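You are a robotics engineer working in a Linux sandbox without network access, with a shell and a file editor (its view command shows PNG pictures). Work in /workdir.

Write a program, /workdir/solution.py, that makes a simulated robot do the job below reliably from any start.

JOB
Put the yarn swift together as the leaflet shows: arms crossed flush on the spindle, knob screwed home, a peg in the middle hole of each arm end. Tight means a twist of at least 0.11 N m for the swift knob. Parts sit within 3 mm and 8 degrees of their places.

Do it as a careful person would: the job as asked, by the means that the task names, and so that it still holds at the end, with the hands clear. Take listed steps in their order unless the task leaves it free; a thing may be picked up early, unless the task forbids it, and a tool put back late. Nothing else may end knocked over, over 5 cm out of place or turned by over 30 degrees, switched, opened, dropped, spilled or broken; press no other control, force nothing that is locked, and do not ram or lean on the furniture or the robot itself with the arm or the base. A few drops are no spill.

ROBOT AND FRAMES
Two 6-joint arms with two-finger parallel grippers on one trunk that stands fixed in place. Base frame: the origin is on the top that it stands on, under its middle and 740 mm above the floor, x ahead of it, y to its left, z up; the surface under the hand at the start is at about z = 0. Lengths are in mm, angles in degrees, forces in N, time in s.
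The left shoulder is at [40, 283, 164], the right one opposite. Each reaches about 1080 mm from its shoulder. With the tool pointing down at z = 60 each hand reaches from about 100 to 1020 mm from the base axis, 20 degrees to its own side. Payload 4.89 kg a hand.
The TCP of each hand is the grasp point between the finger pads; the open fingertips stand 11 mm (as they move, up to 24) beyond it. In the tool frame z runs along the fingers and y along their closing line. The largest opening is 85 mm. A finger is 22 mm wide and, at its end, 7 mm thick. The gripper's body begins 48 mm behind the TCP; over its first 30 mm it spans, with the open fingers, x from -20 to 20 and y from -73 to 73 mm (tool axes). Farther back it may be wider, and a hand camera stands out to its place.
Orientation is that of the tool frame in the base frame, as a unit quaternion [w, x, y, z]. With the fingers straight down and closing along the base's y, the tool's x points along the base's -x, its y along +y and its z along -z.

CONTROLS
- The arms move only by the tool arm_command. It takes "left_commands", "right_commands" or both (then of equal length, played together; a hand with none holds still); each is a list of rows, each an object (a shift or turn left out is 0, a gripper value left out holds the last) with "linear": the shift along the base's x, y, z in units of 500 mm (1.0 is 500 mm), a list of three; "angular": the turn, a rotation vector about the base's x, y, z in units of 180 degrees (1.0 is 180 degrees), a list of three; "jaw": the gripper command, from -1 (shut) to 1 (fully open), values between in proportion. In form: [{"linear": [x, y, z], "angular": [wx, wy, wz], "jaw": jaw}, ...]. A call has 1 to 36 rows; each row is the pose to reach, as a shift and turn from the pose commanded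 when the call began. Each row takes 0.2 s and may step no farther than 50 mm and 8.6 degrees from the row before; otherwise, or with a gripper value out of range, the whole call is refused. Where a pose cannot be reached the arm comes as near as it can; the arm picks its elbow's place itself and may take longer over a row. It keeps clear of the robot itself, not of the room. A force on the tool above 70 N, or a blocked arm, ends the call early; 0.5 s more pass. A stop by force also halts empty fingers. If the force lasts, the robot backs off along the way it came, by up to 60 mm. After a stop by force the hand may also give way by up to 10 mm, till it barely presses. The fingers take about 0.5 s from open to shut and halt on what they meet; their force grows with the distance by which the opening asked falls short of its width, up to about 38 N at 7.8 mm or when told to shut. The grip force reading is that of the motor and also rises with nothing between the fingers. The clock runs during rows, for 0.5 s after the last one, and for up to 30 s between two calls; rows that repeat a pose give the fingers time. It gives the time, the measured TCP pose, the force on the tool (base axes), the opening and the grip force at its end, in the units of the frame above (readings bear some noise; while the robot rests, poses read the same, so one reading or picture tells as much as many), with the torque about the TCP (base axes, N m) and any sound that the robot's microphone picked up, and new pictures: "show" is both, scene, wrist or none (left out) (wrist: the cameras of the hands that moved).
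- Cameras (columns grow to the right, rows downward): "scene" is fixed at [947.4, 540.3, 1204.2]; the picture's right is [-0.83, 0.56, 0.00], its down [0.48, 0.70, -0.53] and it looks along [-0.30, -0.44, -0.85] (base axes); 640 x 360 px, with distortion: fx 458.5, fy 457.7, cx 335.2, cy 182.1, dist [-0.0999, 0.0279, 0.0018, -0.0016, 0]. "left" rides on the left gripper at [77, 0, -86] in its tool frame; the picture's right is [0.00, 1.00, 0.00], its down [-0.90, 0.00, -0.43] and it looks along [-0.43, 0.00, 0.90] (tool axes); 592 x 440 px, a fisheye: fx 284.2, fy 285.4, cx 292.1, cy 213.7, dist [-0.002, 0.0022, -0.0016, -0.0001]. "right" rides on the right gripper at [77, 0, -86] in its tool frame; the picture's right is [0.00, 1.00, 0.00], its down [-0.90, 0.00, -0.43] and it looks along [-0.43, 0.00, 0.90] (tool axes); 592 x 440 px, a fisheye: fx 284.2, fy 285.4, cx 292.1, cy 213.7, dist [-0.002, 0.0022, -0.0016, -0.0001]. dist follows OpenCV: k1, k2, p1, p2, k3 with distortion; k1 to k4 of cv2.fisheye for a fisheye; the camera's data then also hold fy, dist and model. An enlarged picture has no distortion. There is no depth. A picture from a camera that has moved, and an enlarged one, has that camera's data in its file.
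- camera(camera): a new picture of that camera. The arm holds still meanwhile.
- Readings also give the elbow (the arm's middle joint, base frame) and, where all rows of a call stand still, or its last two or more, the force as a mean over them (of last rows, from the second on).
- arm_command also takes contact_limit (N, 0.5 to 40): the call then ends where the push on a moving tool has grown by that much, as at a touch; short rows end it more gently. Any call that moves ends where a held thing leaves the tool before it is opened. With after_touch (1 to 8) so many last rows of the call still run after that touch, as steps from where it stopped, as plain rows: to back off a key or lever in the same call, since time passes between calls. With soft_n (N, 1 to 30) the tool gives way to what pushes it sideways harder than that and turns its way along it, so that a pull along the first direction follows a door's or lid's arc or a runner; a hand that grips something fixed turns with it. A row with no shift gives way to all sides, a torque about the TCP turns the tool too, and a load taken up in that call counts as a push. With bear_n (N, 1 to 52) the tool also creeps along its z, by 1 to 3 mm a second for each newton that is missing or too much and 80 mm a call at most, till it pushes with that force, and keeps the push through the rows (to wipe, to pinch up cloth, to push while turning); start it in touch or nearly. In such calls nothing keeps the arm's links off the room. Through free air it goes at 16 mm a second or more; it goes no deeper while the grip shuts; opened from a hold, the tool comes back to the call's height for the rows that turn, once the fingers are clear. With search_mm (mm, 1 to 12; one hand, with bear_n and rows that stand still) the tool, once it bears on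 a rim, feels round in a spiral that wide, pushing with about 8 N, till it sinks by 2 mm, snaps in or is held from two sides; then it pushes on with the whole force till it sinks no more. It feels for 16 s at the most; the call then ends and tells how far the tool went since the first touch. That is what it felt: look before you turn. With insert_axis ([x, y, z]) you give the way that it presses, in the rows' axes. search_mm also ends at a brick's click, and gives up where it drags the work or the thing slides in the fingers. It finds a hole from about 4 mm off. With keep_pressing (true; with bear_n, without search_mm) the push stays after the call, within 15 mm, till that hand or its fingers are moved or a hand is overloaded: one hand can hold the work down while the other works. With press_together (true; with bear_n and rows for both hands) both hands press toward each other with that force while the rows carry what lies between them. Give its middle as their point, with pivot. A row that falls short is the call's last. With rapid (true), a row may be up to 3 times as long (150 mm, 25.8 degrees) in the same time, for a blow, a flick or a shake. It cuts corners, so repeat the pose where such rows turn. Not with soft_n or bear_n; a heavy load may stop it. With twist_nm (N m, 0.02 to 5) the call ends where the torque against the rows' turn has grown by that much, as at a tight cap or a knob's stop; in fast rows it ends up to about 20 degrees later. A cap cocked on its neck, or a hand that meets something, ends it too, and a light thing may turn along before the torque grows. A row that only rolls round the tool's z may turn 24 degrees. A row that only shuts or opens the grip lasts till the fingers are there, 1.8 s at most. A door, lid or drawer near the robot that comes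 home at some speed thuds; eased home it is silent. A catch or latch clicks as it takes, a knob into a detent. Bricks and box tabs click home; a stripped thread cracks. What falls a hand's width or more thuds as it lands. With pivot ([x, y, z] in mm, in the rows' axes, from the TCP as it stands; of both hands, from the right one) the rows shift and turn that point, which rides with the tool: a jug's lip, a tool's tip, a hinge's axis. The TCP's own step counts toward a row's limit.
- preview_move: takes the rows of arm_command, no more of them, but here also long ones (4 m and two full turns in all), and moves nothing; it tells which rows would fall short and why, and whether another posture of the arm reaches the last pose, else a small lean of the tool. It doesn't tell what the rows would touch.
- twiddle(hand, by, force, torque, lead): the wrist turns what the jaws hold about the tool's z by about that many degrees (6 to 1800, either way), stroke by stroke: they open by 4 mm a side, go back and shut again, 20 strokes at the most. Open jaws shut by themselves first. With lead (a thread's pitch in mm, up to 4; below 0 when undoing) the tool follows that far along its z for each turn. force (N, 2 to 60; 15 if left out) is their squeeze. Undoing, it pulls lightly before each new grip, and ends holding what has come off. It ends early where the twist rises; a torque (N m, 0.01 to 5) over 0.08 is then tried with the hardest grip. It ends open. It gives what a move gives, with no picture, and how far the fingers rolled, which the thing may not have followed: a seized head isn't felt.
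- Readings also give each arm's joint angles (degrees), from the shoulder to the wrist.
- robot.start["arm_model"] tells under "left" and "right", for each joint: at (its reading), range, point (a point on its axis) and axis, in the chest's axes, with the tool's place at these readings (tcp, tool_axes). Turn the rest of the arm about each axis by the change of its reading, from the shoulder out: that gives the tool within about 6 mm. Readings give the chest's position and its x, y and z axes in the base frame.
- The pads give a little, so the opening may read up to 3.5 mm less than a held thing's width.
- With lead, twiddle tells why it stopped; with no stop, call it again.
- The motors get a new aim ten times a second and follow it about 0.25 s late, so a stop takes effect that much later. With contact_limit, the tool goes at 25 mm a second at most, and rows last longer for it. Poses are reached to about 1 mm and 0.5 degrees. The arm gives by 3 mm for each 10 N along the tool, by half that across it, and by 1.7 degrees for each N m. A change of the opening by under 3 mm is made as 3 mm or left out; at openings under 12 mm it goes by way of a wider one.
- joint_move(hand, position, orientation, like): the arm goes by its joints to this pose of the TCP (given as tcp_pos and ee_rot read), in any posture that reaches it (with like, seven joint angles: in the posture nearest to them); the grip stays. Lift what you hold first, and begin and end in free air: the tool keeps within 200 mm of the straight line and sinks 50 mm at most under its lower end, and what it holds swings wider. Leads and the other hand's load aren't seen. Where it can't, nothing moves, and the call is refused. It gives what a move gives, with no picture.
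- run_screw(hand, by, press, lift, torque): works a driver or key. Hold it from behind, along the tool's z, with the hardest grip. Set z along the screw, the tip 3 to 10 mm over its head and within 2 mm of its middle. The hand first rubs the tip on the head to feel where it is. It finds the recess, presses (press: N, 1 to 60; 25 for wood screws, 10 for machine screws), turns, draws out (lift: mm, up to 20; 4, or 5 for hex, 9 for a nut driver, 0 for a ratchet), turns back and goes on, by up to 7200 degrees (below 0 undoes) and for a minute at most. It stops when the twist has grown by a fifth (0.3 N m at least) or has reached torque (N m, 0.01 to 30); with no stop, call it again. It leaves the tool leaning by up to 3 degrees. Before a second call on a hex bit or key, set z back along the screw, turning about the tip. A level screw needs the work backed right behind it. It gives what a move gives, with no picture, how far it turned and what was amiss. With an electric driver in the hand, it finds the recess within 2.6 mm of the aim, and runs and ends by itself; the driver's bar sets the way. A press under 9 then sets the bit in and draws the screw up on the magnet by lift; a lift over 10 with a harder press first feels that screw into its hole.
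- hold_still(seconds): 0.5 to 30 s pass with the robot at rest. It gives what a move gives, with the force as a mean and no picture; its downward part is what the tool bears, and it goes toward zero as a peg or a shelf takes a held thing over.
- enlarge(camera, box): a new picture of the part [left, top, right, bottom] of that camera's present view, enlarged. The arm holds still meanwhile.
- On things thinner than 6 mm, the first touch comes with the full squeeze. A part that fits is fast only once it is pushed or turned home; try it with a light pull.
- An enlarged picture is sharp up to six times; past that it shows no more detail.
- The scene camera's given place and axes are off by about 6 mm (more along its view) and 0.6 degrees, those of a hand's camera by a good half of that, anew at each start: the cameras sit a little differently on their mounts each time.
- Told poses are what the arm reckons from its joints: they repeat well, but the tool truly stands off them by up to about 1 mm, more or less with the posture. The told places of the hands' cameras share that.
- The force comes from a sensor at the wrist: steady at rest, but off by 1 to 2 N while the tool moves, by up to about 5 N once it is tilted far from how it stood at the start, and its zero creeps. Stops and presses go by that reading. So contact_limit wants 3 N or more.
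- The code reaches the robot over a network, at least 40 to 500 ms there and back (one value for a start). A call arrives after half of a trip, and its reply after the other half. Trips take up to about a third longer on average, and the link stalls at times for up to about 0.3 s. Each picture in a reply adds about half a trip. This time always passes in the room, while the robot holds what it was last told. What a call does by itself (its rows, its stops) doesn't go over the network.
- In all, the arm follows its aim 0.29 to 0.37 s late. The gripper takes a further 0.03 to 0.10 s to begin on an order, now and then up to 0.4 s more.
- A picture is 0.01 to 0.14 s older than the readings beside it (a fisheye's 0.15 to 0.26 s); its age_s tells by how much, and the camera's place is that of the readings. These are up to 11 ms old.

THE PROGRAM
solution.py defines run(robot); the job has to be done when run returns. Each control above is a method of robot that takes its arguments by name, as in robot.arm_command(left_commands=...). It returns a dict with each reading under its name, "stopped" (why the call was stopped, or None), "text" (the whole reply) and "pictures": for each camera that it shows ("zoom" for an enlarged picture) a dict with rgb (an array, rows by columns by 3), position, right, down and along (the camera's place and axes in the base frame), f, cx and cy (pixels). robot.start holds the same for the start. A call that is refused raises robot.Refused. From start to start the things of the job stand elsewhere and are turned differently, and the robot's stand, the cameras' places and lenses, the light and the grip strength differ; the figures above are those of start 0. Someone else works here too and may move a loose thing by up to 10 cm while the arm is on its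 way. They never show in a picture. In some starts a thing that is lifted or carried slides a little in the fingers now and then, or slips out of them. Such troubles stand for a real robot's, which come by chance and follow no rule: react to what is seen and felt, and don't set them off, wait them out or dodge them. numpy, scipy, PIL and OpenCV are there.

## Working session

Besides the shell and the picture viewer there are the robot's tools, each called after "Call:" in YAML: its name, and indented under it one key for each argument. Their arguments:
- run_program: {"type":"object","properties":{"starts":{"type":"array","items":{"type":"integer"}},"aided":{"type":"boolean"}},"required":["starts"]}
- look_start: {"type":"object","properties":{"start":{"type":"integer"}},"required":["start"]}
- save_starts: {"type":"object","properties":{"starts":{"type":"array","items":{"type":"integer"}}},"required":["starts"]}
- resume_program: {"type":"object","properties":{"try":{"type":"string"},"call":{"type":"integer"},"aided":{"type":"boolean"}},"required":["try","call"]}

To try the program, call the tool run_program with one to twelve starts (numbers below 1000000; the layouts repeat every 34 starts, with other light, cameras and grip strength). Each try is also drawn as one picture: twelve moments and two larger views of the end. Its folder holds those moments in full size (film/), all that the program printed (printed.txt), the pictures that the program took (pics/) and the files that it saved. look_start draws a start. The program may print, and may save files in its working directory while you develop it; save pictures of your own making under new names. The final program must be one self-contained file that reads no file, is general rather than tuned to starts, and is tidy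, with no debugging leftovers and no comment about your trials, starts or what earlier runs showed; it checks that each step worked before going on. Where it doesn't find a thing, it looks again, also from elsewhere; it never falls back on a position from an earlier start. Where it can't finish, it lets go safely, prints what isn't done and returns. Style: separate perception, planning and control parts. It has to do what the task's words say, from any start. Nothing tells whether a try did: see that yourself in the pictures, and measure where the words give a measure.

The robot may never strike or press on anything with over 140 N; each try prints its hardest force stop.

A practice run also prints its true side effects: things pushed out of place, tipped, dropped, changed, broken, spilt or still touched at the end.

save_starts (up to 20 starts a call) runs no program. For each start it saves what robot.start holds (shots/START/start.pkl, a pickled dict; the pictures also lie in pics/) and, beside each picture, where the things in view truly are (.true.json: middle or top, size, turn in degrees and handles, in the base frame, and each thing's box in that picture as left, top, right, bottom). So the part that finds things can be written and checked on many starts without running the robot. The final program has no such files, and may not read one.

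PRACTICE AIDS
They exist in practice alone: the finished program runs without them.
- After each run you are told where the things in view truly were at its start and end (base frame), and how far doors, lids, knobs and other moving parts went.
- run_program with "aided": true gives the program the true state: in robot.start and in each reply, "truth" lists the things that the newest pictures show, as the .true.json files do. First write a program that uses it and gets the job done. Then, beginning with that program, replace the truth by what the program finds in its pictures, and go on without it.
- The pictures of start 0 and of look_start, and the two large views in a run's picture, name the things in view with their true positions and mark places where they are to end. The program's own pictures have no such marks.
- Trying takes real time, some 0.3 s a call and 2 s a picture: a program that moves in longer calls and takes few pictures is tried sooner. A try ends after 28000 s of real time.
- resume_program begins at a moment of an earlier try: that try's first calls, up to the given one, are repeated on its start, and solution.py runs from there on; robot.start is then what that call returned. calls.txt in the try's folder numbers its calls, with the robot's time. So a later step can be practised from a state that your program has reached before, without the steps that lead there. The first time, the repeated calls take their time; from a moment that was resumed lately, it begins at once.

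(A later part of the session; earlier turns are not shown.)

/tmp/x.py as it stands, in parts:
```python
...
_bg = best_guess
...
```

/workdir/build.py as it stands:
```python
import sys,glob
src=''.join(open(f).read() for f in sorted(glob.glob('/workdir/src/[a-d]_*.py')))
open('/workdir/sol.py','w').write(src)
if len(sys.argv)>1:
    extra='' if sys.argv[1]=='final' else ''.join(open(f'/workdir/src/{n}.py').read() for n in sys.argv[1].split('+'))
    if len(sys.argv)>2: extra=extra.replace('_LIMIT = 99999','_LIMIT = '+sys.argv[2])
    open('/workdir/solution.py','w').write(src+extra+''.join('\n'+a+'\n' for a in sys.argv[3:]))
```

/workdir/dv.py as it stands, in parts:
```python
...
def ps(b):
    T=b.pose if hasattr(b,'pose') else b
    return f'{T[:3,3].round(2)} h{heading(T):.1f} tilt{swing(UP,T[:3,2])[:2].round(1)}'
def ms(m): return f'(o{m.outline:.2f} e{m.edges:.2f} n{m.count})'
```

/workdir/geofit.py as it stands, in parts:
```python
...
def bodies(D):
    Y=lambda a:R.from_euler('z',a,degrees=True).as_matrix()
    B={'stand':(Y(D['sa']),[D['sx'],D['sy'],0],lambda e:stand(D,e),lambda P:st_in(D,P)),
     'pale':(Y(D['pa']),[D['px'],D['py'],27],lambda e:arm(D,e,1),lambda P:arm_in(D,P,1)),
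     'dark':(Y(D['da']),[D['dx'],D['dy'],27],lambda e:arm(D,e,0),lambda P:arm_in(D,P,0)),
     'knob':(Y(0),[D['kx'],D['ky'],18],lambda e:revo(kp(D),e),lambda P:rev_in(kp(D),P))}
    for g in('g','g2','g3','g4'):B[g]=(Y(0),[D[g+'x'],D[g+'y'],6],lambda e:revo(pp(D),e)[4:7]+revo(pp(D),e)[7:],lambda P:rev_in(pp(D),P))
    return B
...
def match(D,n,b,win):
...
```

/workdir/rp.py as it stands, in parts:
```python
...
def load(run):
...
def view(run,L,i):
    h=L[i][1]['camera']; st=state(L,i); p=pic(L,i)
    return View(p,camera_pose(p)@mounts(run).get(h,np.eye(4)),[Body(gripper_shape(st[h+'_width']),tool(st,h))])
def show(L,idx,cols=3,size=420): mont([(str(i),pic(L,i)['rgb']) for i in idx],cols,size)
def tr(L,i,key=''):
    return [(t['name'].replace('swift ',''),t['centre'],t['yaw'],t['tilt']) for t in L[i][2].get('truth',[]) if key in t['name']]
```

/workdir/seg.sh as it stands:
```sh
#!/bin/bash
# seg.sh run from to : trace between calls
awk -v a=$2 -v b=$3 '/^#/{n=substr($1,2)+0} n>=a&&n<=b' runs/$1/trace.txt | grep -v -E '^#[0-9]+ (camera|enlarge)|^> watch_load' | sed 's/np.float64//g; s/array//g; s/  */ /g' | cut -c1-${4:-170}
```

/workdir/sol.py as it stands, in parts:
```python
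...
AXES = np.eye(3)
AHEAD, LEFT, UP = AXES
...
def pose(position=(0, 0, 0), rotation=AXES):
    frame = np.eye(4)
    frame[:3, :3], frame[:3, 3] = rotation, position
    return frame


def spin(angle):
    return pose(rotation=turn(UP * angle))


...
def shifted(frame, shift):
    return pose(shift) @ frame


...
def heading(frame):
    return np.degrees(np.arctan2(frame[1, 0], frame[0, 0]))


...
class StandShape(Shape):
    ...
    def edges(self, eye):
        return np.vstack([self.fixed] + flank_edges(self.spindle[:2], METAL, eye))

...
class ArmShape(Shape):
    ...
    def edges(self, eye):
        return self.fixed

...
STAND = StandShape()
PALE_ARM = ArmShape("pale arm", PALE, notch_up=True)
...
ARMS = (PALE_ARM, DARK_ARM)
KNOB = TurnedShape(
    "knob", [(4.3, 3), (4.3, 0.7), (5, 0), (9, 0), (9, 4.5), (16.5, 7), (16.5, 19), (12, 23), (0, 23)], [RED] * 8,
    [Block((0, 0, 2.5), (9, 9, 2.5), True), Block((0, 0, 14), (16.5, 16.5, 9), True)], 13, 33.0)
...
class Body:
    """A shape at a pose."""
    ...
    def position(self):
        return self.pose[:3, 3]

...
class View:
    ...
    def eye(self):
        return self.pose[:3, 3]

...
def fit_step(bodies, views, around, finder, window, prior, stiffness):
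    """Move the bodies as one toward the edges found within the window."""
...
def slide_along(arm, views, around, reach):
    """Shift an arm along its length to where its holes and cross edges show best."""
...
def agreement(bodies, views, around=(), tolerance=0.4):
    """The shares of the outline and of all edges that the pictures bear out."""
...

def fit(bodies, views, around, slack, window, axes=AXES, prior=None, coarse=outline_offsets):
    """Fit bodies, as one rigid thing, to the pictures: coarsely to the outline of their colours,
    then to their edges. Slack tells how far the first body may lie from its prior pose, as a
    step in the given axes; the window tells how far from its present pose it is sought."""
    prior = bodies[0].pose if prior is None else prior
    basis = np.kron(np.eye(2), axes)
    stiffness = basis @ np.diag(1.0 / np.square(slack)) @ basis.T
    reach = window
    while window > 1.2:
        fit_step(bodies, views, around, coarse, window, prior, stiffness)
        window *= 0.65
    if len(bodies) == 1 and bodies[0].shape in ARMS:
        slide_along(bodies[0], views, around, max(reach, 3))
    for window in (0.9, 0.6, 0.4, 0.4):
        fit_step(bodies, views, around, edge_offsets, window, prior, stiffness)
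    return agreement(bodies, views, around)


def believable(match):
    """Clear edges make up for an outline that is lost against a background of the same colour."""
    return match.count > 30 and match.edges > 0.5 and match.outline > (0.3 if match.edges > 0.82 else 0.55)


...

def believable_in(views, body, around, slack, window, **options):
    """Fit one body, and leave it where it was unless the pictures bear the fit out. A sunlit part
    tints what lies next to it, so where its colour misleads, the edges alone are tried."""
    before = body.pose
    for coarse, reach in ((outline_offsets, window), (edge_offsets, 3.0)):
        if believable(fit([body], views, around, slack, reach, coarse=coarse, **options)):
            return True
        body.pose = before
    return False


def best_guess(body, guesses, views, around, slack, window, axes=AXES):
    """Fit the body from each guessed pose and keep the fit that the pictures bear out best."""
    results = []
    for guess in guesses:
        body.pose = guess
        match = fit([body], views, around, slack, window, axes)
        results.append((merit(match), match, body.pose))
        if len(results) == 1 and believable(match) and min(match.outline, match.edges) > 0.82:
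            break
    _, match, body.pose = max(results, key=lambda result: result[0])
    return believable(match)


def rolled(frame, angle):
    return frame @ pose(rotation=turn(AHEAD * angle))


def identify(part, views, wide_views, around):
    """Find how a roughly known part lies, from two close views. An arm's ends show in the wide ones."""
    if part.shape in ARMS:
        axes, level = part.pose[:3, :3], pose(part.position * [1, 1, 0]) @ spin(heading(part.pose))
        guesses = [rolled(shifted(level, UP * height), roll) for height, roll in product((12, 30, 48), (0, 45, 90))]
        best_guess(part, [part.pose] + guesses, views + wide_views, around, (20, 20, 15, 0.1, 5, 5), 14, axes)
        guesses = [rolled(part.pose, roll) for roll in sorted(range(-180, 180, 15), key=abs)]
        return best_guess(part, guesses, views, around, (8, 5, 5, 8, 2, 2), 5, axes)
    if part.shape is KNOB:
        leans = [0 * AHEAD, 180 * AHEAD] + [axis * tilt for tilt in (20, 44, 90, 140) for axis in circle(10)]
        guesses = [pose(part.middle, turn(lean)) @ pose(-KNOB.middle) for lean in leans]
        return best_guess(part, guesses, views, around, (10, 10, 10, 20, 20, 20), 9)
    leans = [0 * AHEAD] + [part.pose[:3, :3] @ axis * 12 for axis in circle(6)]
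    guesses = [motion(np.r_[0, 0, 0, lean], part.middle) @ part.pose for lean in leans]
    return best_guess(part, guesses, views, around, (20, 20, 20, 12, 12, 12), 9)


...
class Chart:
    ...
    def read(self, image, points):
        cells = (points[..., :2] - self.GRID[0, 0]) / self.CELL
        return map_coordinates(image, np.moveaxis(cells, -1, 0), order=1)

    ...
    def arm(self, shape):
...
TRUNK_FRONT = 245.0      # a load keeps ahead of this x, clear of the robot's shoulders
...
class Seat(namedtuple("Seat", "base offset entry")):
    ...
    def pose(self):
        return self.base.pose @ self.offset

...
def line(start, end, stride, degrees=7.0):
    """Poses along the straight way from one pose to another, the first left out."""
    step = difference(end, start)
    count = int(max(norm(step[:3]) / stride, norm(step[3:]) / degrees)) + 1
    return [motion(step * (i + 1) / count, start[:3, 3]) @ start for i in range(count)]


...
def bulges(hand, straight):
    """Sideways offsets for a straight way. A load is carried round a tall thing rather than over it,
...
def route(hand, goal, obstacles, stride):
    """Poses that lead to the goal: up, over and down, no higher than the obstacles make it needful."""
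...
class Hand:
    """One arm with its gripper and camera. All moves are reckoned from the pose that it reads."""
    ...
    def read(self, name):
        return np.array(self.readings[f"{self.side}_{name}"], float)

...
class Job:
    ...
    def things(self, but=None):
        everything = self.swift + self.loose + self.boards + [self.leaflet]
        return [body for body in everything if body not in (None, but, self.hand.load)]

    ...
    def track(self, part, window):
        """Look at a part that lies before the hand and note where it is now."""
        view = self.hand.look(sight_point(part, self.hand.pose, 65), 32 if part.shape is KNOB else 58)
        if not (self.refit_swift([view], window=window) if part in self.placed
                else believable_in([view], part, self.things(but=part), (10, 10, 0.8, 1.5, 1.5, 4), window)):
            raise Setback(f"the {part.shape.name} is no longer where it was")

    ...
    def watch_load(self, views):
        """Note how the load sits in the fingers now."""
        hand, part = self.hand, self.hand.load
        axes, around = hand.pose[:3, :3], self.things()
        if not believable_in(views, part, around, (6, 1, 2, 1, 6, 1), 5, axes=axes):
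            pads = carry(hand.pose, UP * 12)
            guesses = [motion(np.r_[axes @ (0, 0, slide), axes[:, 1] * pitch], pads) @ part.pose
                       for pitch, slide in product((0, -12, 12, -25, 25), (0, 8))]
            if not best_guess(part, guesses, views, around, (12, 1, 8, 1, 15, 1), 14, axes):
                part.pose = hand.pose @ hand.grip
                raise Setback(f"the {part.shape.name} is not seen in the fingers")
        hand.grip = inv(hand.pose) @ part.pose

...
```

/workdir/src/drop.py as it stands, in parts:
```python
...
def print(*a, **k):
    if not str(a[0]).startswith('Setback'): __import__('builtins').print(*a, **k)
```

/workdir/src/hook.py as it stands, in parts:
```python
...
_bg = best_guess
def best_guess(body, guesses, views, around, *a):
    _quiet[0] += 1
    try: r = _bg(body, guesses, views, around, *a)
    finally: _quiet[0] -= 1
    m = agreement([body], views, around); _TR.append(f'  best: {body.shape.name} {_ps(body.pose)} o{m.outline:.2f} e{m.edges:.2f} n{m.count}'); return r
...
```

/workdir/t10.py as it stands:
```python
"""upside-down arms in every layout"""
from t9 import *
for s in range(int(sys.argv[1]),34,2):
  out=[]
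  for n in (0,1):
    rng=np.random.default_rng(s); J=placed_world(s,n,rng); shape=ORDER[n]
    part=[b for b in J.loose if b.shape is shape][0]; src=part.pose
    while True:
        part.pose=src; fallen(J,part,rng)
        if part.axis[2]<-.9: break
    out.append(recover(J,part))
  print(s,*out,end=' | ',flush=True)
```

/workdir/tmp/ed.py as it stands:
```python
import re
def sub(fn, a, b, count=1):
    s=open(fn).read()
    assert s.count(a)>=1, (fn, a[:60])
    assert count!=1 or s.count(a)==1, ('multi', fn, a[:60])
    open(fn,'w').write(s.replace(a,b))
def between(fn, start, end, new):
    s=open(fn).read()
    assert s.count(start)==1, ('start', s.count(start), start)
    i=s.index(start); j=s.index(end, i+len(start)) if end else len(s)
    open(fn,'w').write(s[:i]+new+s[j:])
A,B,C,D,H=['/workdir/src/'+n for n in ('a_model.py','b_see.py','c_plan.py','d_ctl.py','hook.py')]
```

View /workdir/tmp/a.png

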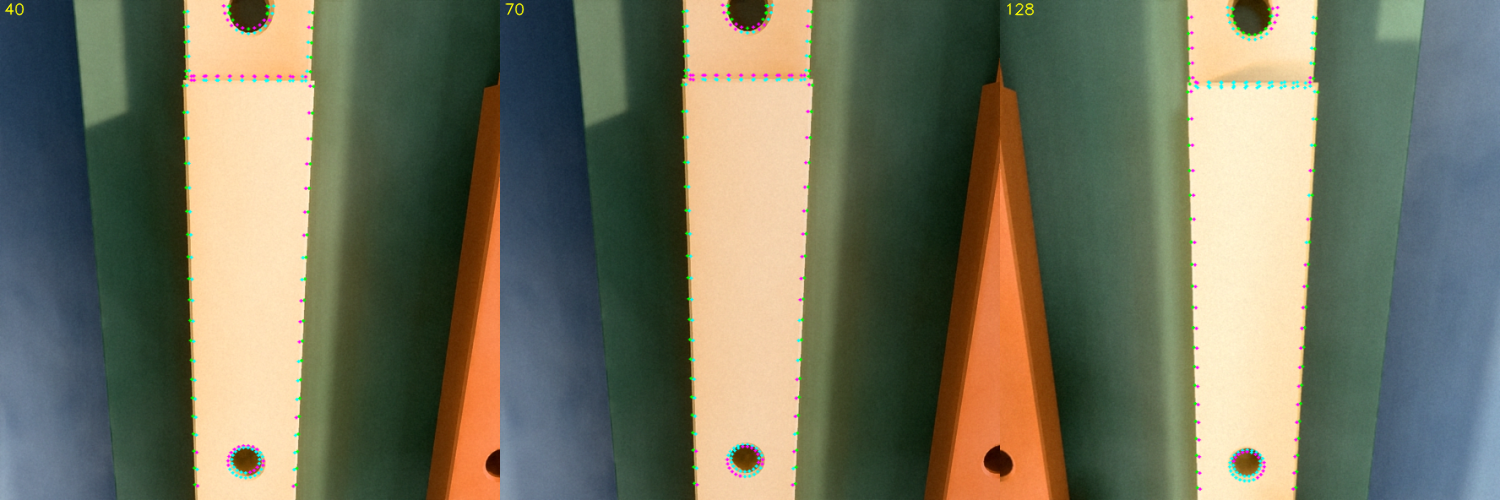

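```bash
cd /workdir && python3 - <<'EOF'
import glob,re,collections
H=collections.Counter(); rows=[]
for d in sorted(glob.glob('runs/0[12]*')):
    if int(d[5:8])<16: continue
    try: T=open(d+'/trace.txt').read().split('\n')
    except: continue
    n=0; ctx=''
    for k,l in enumerate(T):
        m=re.match(r'#(\d+)',l)
        if m: n=m[1]
        if l.startswith('>') and 'watch' not in l: ctx=l[2:14]
        m=re.search(r'(fit|best): (.*?)(x\d)? \[.* o([\d.]+) e([\d.]+) n(\d+)',l)
        if m:
            o,e,c=float(m[4]),float(m[5]),int(m[6])
            H[(min(int(o*10),9),min(int(e*10),9))]+=1
            if .3<o<=.55 and .6<e<=.82 and c>30: rows.append(f'{d[5:]}#{n} {ctx} {m[1]} {m[2]}{m[3] or ""} o{o} e{e} n{c}')
for o in range(10): print(o,[H[o,e] for e in range(10)])
print(len(rows)); print('\n'.join(rows[:45]))
EOF
```

```text
0 [4, 1, 6, 6, 4, 13, 7, 1, 1, 6]
1 [0, 0, 3, 0, 3, 0, 0, 0, 2, 2]
2 [0, 0, 1, 1, 33, 3, 2, 1, 7, 15]
3 [0, 0, 2, 5, 23, 30, 11, 22, 30, 20]
4 [0, 0, 5, 7, 29, 30, 19, 23, 41, 31]
5 [0, 0, 0, 3, 6, 12, 24, 46, 19, 29]
6 [0, 0, 1, 0, 3, 10, 34, 83, 40, 80]
7 [0, 0, 0, 0, 1, 12, 45, 159, 150, 256]
8 [0, 0, 0, 0, 3, 28, 18, 61, 242, 1019]
9 [0, 0, 0, 0, 3, 8, 19, 164, 864, 4104]
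132
017_start10#38 survey  best pale arm o0.48 e0.73 n907
017_start10#48 survey  best pale arm o0.34 e0.8 n935
017_start10#100 survey  fit pale armx1 o0.54 e0.73 n951
017_start10#100 survey  best pale arm o0.38 e0.68 n936
018_start3#278 survey  fit standx6 o0.33 e0.72 n2994
018_start3#278 survey  fit standx6 o0.33 e0.72 n2993
019_start22#296 survey  fit standx5 o0.35 e0.82 n2761
019_start33#299 survey  fit standx5 o0.33 e0.78 n2699
019_start33#303 survey  best peg o0.35 e0.61 n428
019_start33#332 survey  fit standx6 o0.5 e0.72 n3057
019_start33#332 survey  fit standx6 o0.37 e0.78 n3012
019_start33#336 survey  best peg o0.37 e0.62 n428
019_start33#356 survey  fit standx6 o0.55 e0.75 n2761
019_start33#356 survey  fit standx6 o0.44 e0.82 n2747
019_start33#365 survey  fit standx6 o0.5 e0.72 n3057
019_start33#365 survey  fit standx6 o0.37 e0.78 n3026
019_start33#377 survey  fit standx6 o0.44 e0.82 n2734
019_start33#385 survey  fit standx6 o0.51 e0.72 n3058
019_start33#385 survey  fit standx6 o0.37 e0.78 n3023
019_start33#394 survey  fit standx6 o0.32 e0.75 n2957
019_start33#394 survey  fit standx6 o0.52 e0.71 n3050
019_start33#394 survey  fit standx6 o0.38 e0.81 n3013
019_start33#403 survey  fit standx6 o0.51 e0.72 n3058
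019_start33#403 survey  fit standx6 o0.38 e0.77 n3007
019_start33#412 survey  fit standx6 o0.37 e0.79 n2840
019_start33#412 survey  fit standx6 o0.52 e0.72 n3039
019_start33#412 survey  fit standx6 o0.37 e0.8 n3011
019_start33#421 survey  fit standx6 o0.5 e0.72 n3058
019_start33#421 survey  fit standx6 o0.38 e0.79 n3026
019_start33#425 survey  best peg o0.37 e0.62 n428
019_start7#298 survey  fit standx5 o0.34 e0.79 n2697
019_start7#331 survey  fit standx6 o0.32 e0.79 n2906
019_start7#331 survey  fit standx6 o0.32 e0.79 n2902
019_start9#81 align  fit standx2 o0.45 e0.8 n120
019_start9#111 align  fit standx2 o0.42 e0.76 n114
019_start9#140 align  fit standx2 o0.43 e0.78 n112
019_start9#169 align  fit standx2 o0.43 e0.8 n117
019_start9#199 align  fit standx2 o0.44 e0.78 n113
019_start9#227 align  fit standx2 o0.43 e0.73 n122
019_start9#256 align  fit standx2 o0.46 e0.76 n116
019_start9#285 align  fit standx2 o0.44 e0.75 n119
019_start9#314 align  fit standx2 o0.43 e0.78 n118
020_start1#220 survey  fit standx1 o0.43 e0.81 n175
020_start13#558 survey  fit standx1 o0.4 e0.72 n138
020_start13#579 survey  fit standx1 o0.35 e0.71 n118
```

```bash
cd /workdir && cat > tmp/e42.py <<'EOF'
from ed import *
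between(B,'def believable_in(','def best_guess(','''def believable_in(views, body, around, slack, window, **options):
    """Fit one body, and leave it where it was unless the pictures bear the fit out."""
    before = body.pose
    if believable(fit([body], views, around, slack, window, **options)):
        return True
    body.pose = before
    return False


def still_there(part, view, around, window):
    """Fit a lying part anew. A sunlit one tints the board beside it; then its edges alone have to do."""
    slack = (10, 10, 0.8, 1.5, 1.5, 4)
    if believable_in([view], part, around, slack, window):
        return True
    match = fit([part], [view], around, slack, 3.0, coarse=edge_offsets)
    return match.count > 30 and match.edges > 0.62 and match.outline > 0.3


''')
sub(D,'''                else believable_in([view], part, self.things(but=part), (10, 10, 0.8, 1.5, 1.5, 4), window)):''','''                else still_there(part, view, self.things(but=part), window)):''')
EOF
cd tmp && python3 e42.py && cd .. && python3 - <<'EOF'
from rp import *
run='026_start29'; L=load(run)
rng=np.random.default_rng(0)
for i in (40,55,70,85,128,139,165,230):
    v=view(run,L,i); t=tr(L,i,'pale')[0]; out=[]
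    for k in range(6):
        b=Body(PALE_ARM,pose(np.array(t[1])+rng.normal(0,[1,1,.3]))@spin(t[2]+rng.normal(0,.3)))
        out.append(f'{still_there(b,v,[],10):d}')
    for dy in (8,16,30):
        b=Body(PALE_ARM,pose(np.array(t[1])+[0,dy,0])@spin(t[2])); out.append(f'[{dy}:{still_there(b,v,[],10):d} {b.position[1]-t[1][1]:.1f}]')
    print(i,*out)
EOF
awk '/survey:/{l=$0; sub(/.*leaflet/,"",l); if(l!=p){print n, l}; p=l} /^#/{n=$1}' runs/026_start2/trace.txt; ./seg.sh 026_start2 204 212 150; ./seg.sh 026_start2 229 237 150
```

```text
40 1 1 1 1 1 1 [8:0 9.4] [16:0 15.0] [30:0 28.8]
55 1 1 1 1 1 1 [8:0 9.3] [16:0 18.0] [30:0 28.8]
70 1 1 1 1 1 1 [8:0 8.4] [16:0 17.1] [30:0 27.8]
85 1 1 1 1 1 1 [8:0 8.7] [16:0 18.1] [30:0 28.5]
128 1 1 1 1 1 1 [8:0 9.4] [16:0 15.7] [30:0 29.0]
139 1 1 1 1 1 1 [8:0 9.1] [16:0 14.7] [30:0 29.0]
165 1 1 1 1 1 1 [8:1 -0.8] [16:0 15.1] [30:0 28.3]
230 1 1 1 1 1 1 [8:0 8.4] [16:0 15.0] [30:0 28.3]
#5  [264 -44   0]
#19  [268 -48   0]
#32  [272 -44   0]
#88  [272 -36   0]
#141  [272 -40   0]
#241  [ 252 -140    0]
#271  [ 260 -124    0]
#298  [ 260 -128    0]
#329  [ 264 -132    0]
#204 t497.9 r n7 [268.0, 310.9, 50.5] j6=-56.2 F[0.28, -0.53, -0.75] T[0.19, 0.06, -0.02] w28.0 g31.4 
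 fit: pale armx1 [320.54 219.39 30.97] h-60.1 t[1.9 1.6] o0.98 e0.73 n412
 watch_load: [-105.75 0.02 -18.22] h-180.0 t[ 0.3 -1.8]
> put_down 
 plan_rest: [266.9 312. 25.1] [([-2., -1., 0.]), (120.0)]
#207 t506.1 r n7 [266.7, 312.2, 40.7] j6=-55.8 F[0.65, -0.07, -0.24] T[0.18, 0.15, 0.0] w28.0 g31.1 
#208 t508.4 r n7 [267.3, 312.1, 28.9] j6=-55.4 F[0.53, -1.4, 0.89] T[0.24, 0.13, -0.01] w28.0 g31.9 
#209 t509.9 r n3 [267.2, 312.3, 28.8] j6=-55.4 F[0.2, -1.59, 2.97] T[0.34, 0.19, 0.05] w28.0 g32.1 
#210 t512.0 r n3 [267.1, 312.3, 28.7] j6=-55.3 F[0.26, -0.98, 0.95] T[0.17, 0.02, 0.01] w39.7 g0.0 
#211 t514.9 r n10 [266.2, 312.9, 72.7] j6=-55.3 F[0.47, -0.54, 0.08] T[0.09, 0.02, 0.0] w39.7 g0.2 
> mount pale arm
> survey 
#212 t520.8 r n25 [330.5, -244.9, 649.0] j6=8.6 F[-0.16, -0.93, 0.84] T[0.04, 0.03, 0.0] w39.7 g0.1 
#229 t567.1 r n7 [316.0, 229.5, 51.0] j6=-63.1 F[0.48, -0.29, -0.9] T[0.04, 0.09, -0.03] w28.0 g31.7 
 fit: pale armx1 [370.33 133.64 31.14] h-60.1 t[ -18.8 -177.2] o0.78 e0.51 n180
 watch_load: [-110.34 0.29 -18.99] h179.9 t[ 83.6 158.7]
> put_down 
 plan_rest: [ 289.7 -282.2 40.7] [([-69., -0., 0.]), (180.0)]
#232 t580.0 r n35 [292.8, -280.5, 62.3] j6=-110.2 F[3.68, 6.86, 28.0] T[-1.46, -0.61, 0.34] w33.9 g31.7 
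#233 t581.2 r n9 [292.3, -281.0, 62.3] j6=-108.3 F[-5.2, 5.2, 6.5] T[-0.85, -0.46, 0.37] w34.4 g30.9 
#234 t583.4 r n3 [292.4, -280.9, 62.5] j6=-108.2 F[-4.51, 4.85, 1.01] T[-0.17, -0.32, 0.66] w45.1 g0.3 
#235 t586.2 r n10 [292.5, -237.8, 75.1] j6=-107.6 F[-4.24, 4.34, 0.11] T[-0.22, -0.28, 0.55] w45.1 g0.0 
> mount pale arm
> survey 
#236 t592.0 r n24 [322.6, -243.2, 530.7] j6=-16.5 F[-0.3, 0.4, -0.6] T[-0.09, -0.06, 0.01] w45.1 g0.0 
#237 t594.7 r n9 [329.6, -245.6, 650.3] j6=8.3 F[0.08, -0.22, 0.27] T[-0.04, 0.05, -0.01] w45.1 g0.1 ['the right upper arm leant on something, up to 1
```

```bash
cd /workdir && grep -n FLIPPED runs/026_start2/trace.txt; ./seg.sh 026_start2 213 228 150 | grep -v "^#" | cut -c1-220; python3 - <<'EOF'
from rp import *
L=load('026_start2')
idx=[i for i in range(212,232) if L[i][0] in('camera','enlarge')]
print(idx,[tr(L,i,'pale') for i in idx[-4:]])
show(L,idx[:6],3,420)
EOF
```

```text
379:FLIPPED
 fit: standx1 [454.54 -4.86 0.05] h65.3 t[-0. -0.] o0.99 e0.99 n587
 fit: pale armx1 [355.45 154.61 9.18] h-60.2 t[-0.7 -0.4] o0.76 e0.51 n609
 fit: dark armx1 [ 484.62 -361.58 25.29] h2.2 t[ 0. -0.8] o0.91 e0.99 n798
 survey: stand [455 -5 0]; pale arm [355 155 9]; dark arm [ 485 -362 25]; knob [575 315 20]; peg [427 295 9]; peg [430 215 9]; peg [502 297 9]; peg [5
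 best: pale arm [359.51 141.14 12.37] h-60.1 t[ 44.9 -78. ] o0.47 e0.53 n1076
 best: pale arm [366.97 138.47 8.06] h-60.1 t[ 108.1 -142. ] o0.74 e0.61 n514
FLIPPED
 plan_grasp: right [315.1 229.8 26.2] [([-1., 1., 0.]), (120.0)] direct False
> pick pale arm
 fit: pale armx1 [366.69 138.41 8.21] h-60.0 t[ 37.3 -174.5] o0.85 e0.57 n132
 fit: pale armx1 [366.98 137.96 8.44] h-60.0 t[ -2.5 -178.3] o0.86 e0.53 n128
> lift 
[214, 216, 219, 221, 223, 226, 230, 231] [[('pale arm', [320.0, 220.0, 9.0], 120.0, 0)], [('pale arm', [320.0, 220.0, 9.0], 120.0, 0)], [('pale arm', [321.0, 220.0, 31.0], 120.0, 0)], [('pale arm', [321.0, 220.0, 31.0], 120.0, 0)]]
```

View /workdir/tmp/a.png

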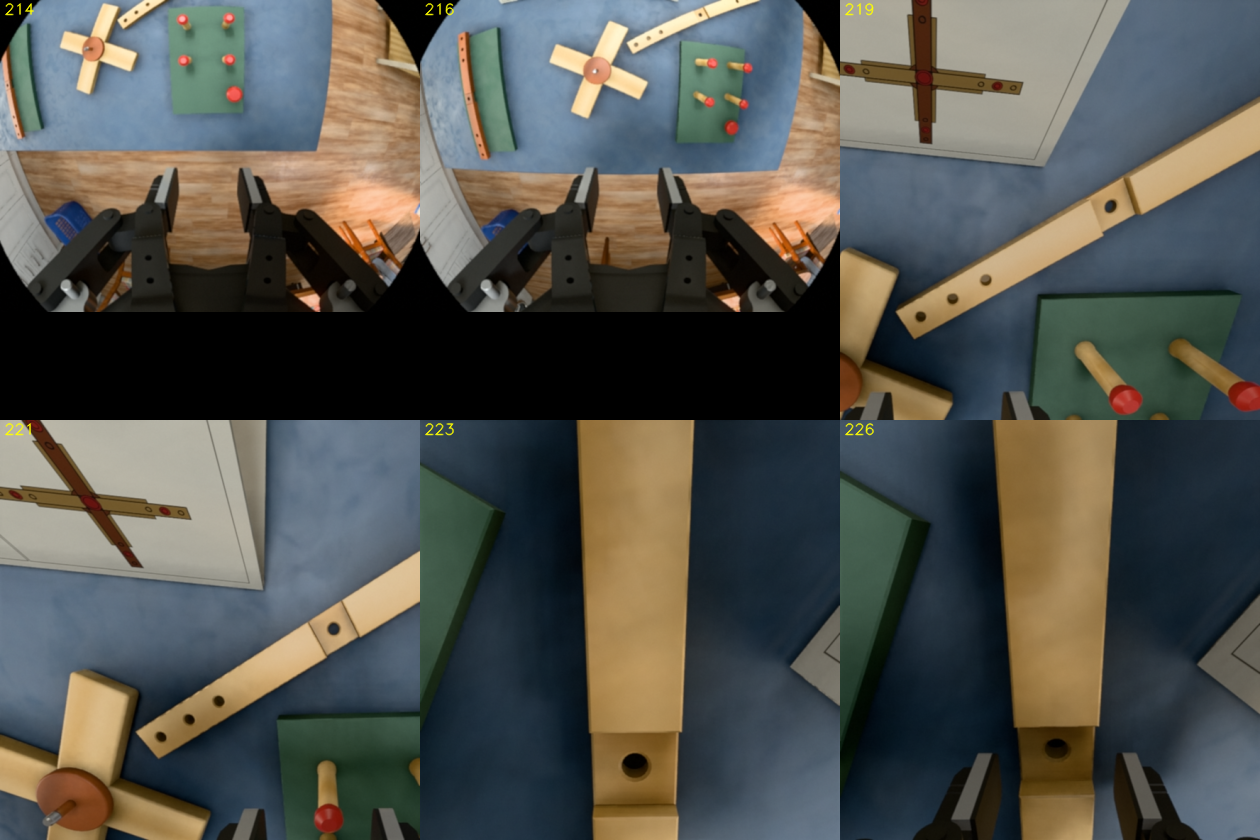

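```bash
cd /workdir && cat > tmp/e43.py <<'EOF'
from ed import *
between(B,'def fit(bodies, views','def believable(match)','''def fit(bodies, views, around, slack, window, axes=AXES, prior=None, coarse=outline_offsets, slide=3.0):
    """Fit bodies, as one rigid thing, to the pictures: coarsely to the outline of their colours,
    then to their edges. Slack tells how far the first body may lie from its prior pose, as a
    step in the given axes; the window tells how far from its present pose it is sought, and
    the slide how far an arm is sought along its length at least."""
    prior = bodies[0].pose if prior is None else prior
    basis = np.kron(np.eye(2), axes)
    stiffness = basis @ np.diag(1.0 / np.square(slack)) @ basis.T
    slide = max(slide, window)
    while window > 1.2:
        fit_step(bodies, views, around, coarse, window, prior, stiffness)
        window *= 0.65
    if len(bodies) == 1 and bodies[0].shape in ARMS:
        slide_along(bodies[0], views, around, slide)
    for window in (0.9, 0.6, 0.4, 0.4):
        fit_step(bodies, views, around, edge_offsets, window, prior, stiffness)
    return agreement(bodies, views, around)


''')
sub(B,'def best_guess(body, guesses, views, around, slack, window, axes=AXES):','def best_guess(body, guesses, views, around, slack, window, **options):')
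sub(B,'match = fit([body], views, around, slack, window, axes)','match = fit([body], views, around, slack, window, **options)')
between(B,'def identify(','    if part.shape is KNOB:\n        leans','''def identify_arm(arm, views, wide_views, around):
    """Find the line of an arm, whose ends show in the wide views, and then how it is rolled. If it fits
    poorly, it may have been placed wrongly along that line."""
    axes, level = arm.pose[:3, :3], pose(arm.position * [1, 1, 0]) @ spin(heading(arm.pose))
    guesses = [rolled(shifted(level, UP * height), roll) for height, roll in product((12, 30, 48), (0, 45, 90))]
    best_guess(arm, [arm.pose] + guesses, views + wide_views, around, (20, 20, 15, 0.1, 5, 5), 14, axes=axes)
    for step, slide in ((15, 0), (90, 150)):
        guesses = [rolled(arm.pose, roll) for roll in sorted(range(-180, 180, step), key=abs)]
        found = best_guess(arm, guesses, views, around, (8, 5, 5, 8, 2, 2), 5, axes=axes, slide=slide)
        if found and agreement([arm], views, around).edges > 0.8:
            break
    return found


def identify(part, views, wide_views, around):
    """Find how a roughly known part lies, from two close views."""
    if part.shape in ARMS:
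        return identify_arm(part, views, wide_views, around)
''')
sub(D,'(12, 1, 8, 1, 15, 1), 14, axes):','(12, 1, 8, 1, 15, 1), 14, axes=axes):')
sub(H,'''def best_guess(body, guesses, views, around, *a):''','''def best_guess(body, guesses, views, around, *a, **k):''')
sub(H,'''r = _bg(body, guesses, views, around, *a)''','''r = _bg(body, guesses, views, around, *a, **k)''')
EOF
cd tmp && python3 e43.py && cd .. && grep -n "best_guess(" src/*.py | cut -c1-150; python3 - <<'EOF'
from rp import *
run='026_start2'; L=load(run)
W=[view(run,L,i) for i in (214,216)]; V=[view(run,L,i) for i in (219,221)]
st=Body(STAND,pose((454.5,-4.9,0))@spin(65.3))
for d in (0,-30,30,60,-60):
    b=Body(PALE_ARM,pose((355.45,154.6,9.2))@spin(-60.2)@pose((d,0,0)))
    t=time.time(); r=identify(b,V,W,[st]); print(d,r,ps(b),ms(agreement([b],V,[st])),round(time.time()-t,1))
EOF
(timeout 500 python3 t10.py 0 > tmp/o0.txt & timeout 500 python3 t10.py 1 > tmp/o1.txt; wait; cat tmp/o0.txt; echo; cat tmp/o1.txt)
```

```text
src/b_see.py:300:def best_guess(body, guesses, views, around, slack, window, **options):
src/b_see.py:322:    best_guess(arm, [arm.pose] + guesses, views + wide_views, around, (20, 20, 15, 0.1, 5, 5), 14, axes=axes)
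src/b_see.py:325:        found = best_guess(arm, guesses, views, around, (8, 5, 5, 8, 2, 2), 5, axes=axes, slide=slide)
src/b_see.py:338:        return best_guess(part, guesses, views, around, (10, 10, 10, 20, 20, 20), 9)
src/b_see.py:341:    return best_guess(part, guesses, views, around, (20, 20, 20, 12, 12, 12), 9)
src/d_ctl.py:399:            if not best_guess(part, guesses, views, around, (12, 1, 8, 1, 15, 1), 14, axes=axes):
src/hook.py:48:def best_guess(body, guesses, views, around, *a, **k):
0 True [319.78 220.16   8.88] h-60.1 tilt[-0.2  0.2] (o0.99 e0.90 n853) 6.3
-30 True [319.71 220.29   8.81] h-60.1 tilt[-0.3  0.1] (o0.99 e0.89 n853) 6.1
30 True [319.78 220.15   8.9 ] h-60.1 tilt[-0.2  0.1] (o0.99 e0.89 n853) 6.5
60 True [319.78 220.1    9.01] h-60.1 tilt[-0.1  0.1] (o0.99 e0.90 n853) 6.3
-60 True [319.7  220.34   8.78] h-60.1 tilt[-0.3  0. ] (o0.99 e0.90 n853) 0.4
0 rrM rrM | 2 lllrrrrllrrl? rrM | 4 rrM rrM | 6 rrM rrM | 8 llM rrM | 10 rrM rrM | 12 rrM rrM | 14 rrM rrM | 16 rrM rrM | 18 rrM rrM | 20 rrM rrM | 22 rrM rrM | 
1 rrM rrM | 3 rrM rrM | 5 rrM rrM | 7 rrM rrM | 9 rrrllM rrrllM | 11 rrrllM rrrlM | 13 rrM rrM | 15 llM rrM | 17 rrM rrM | 19 rrM rrM | 
```

```bash
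cd /workdir && python3 build.py hook 1500 && echo ok
```

```text
ok
```

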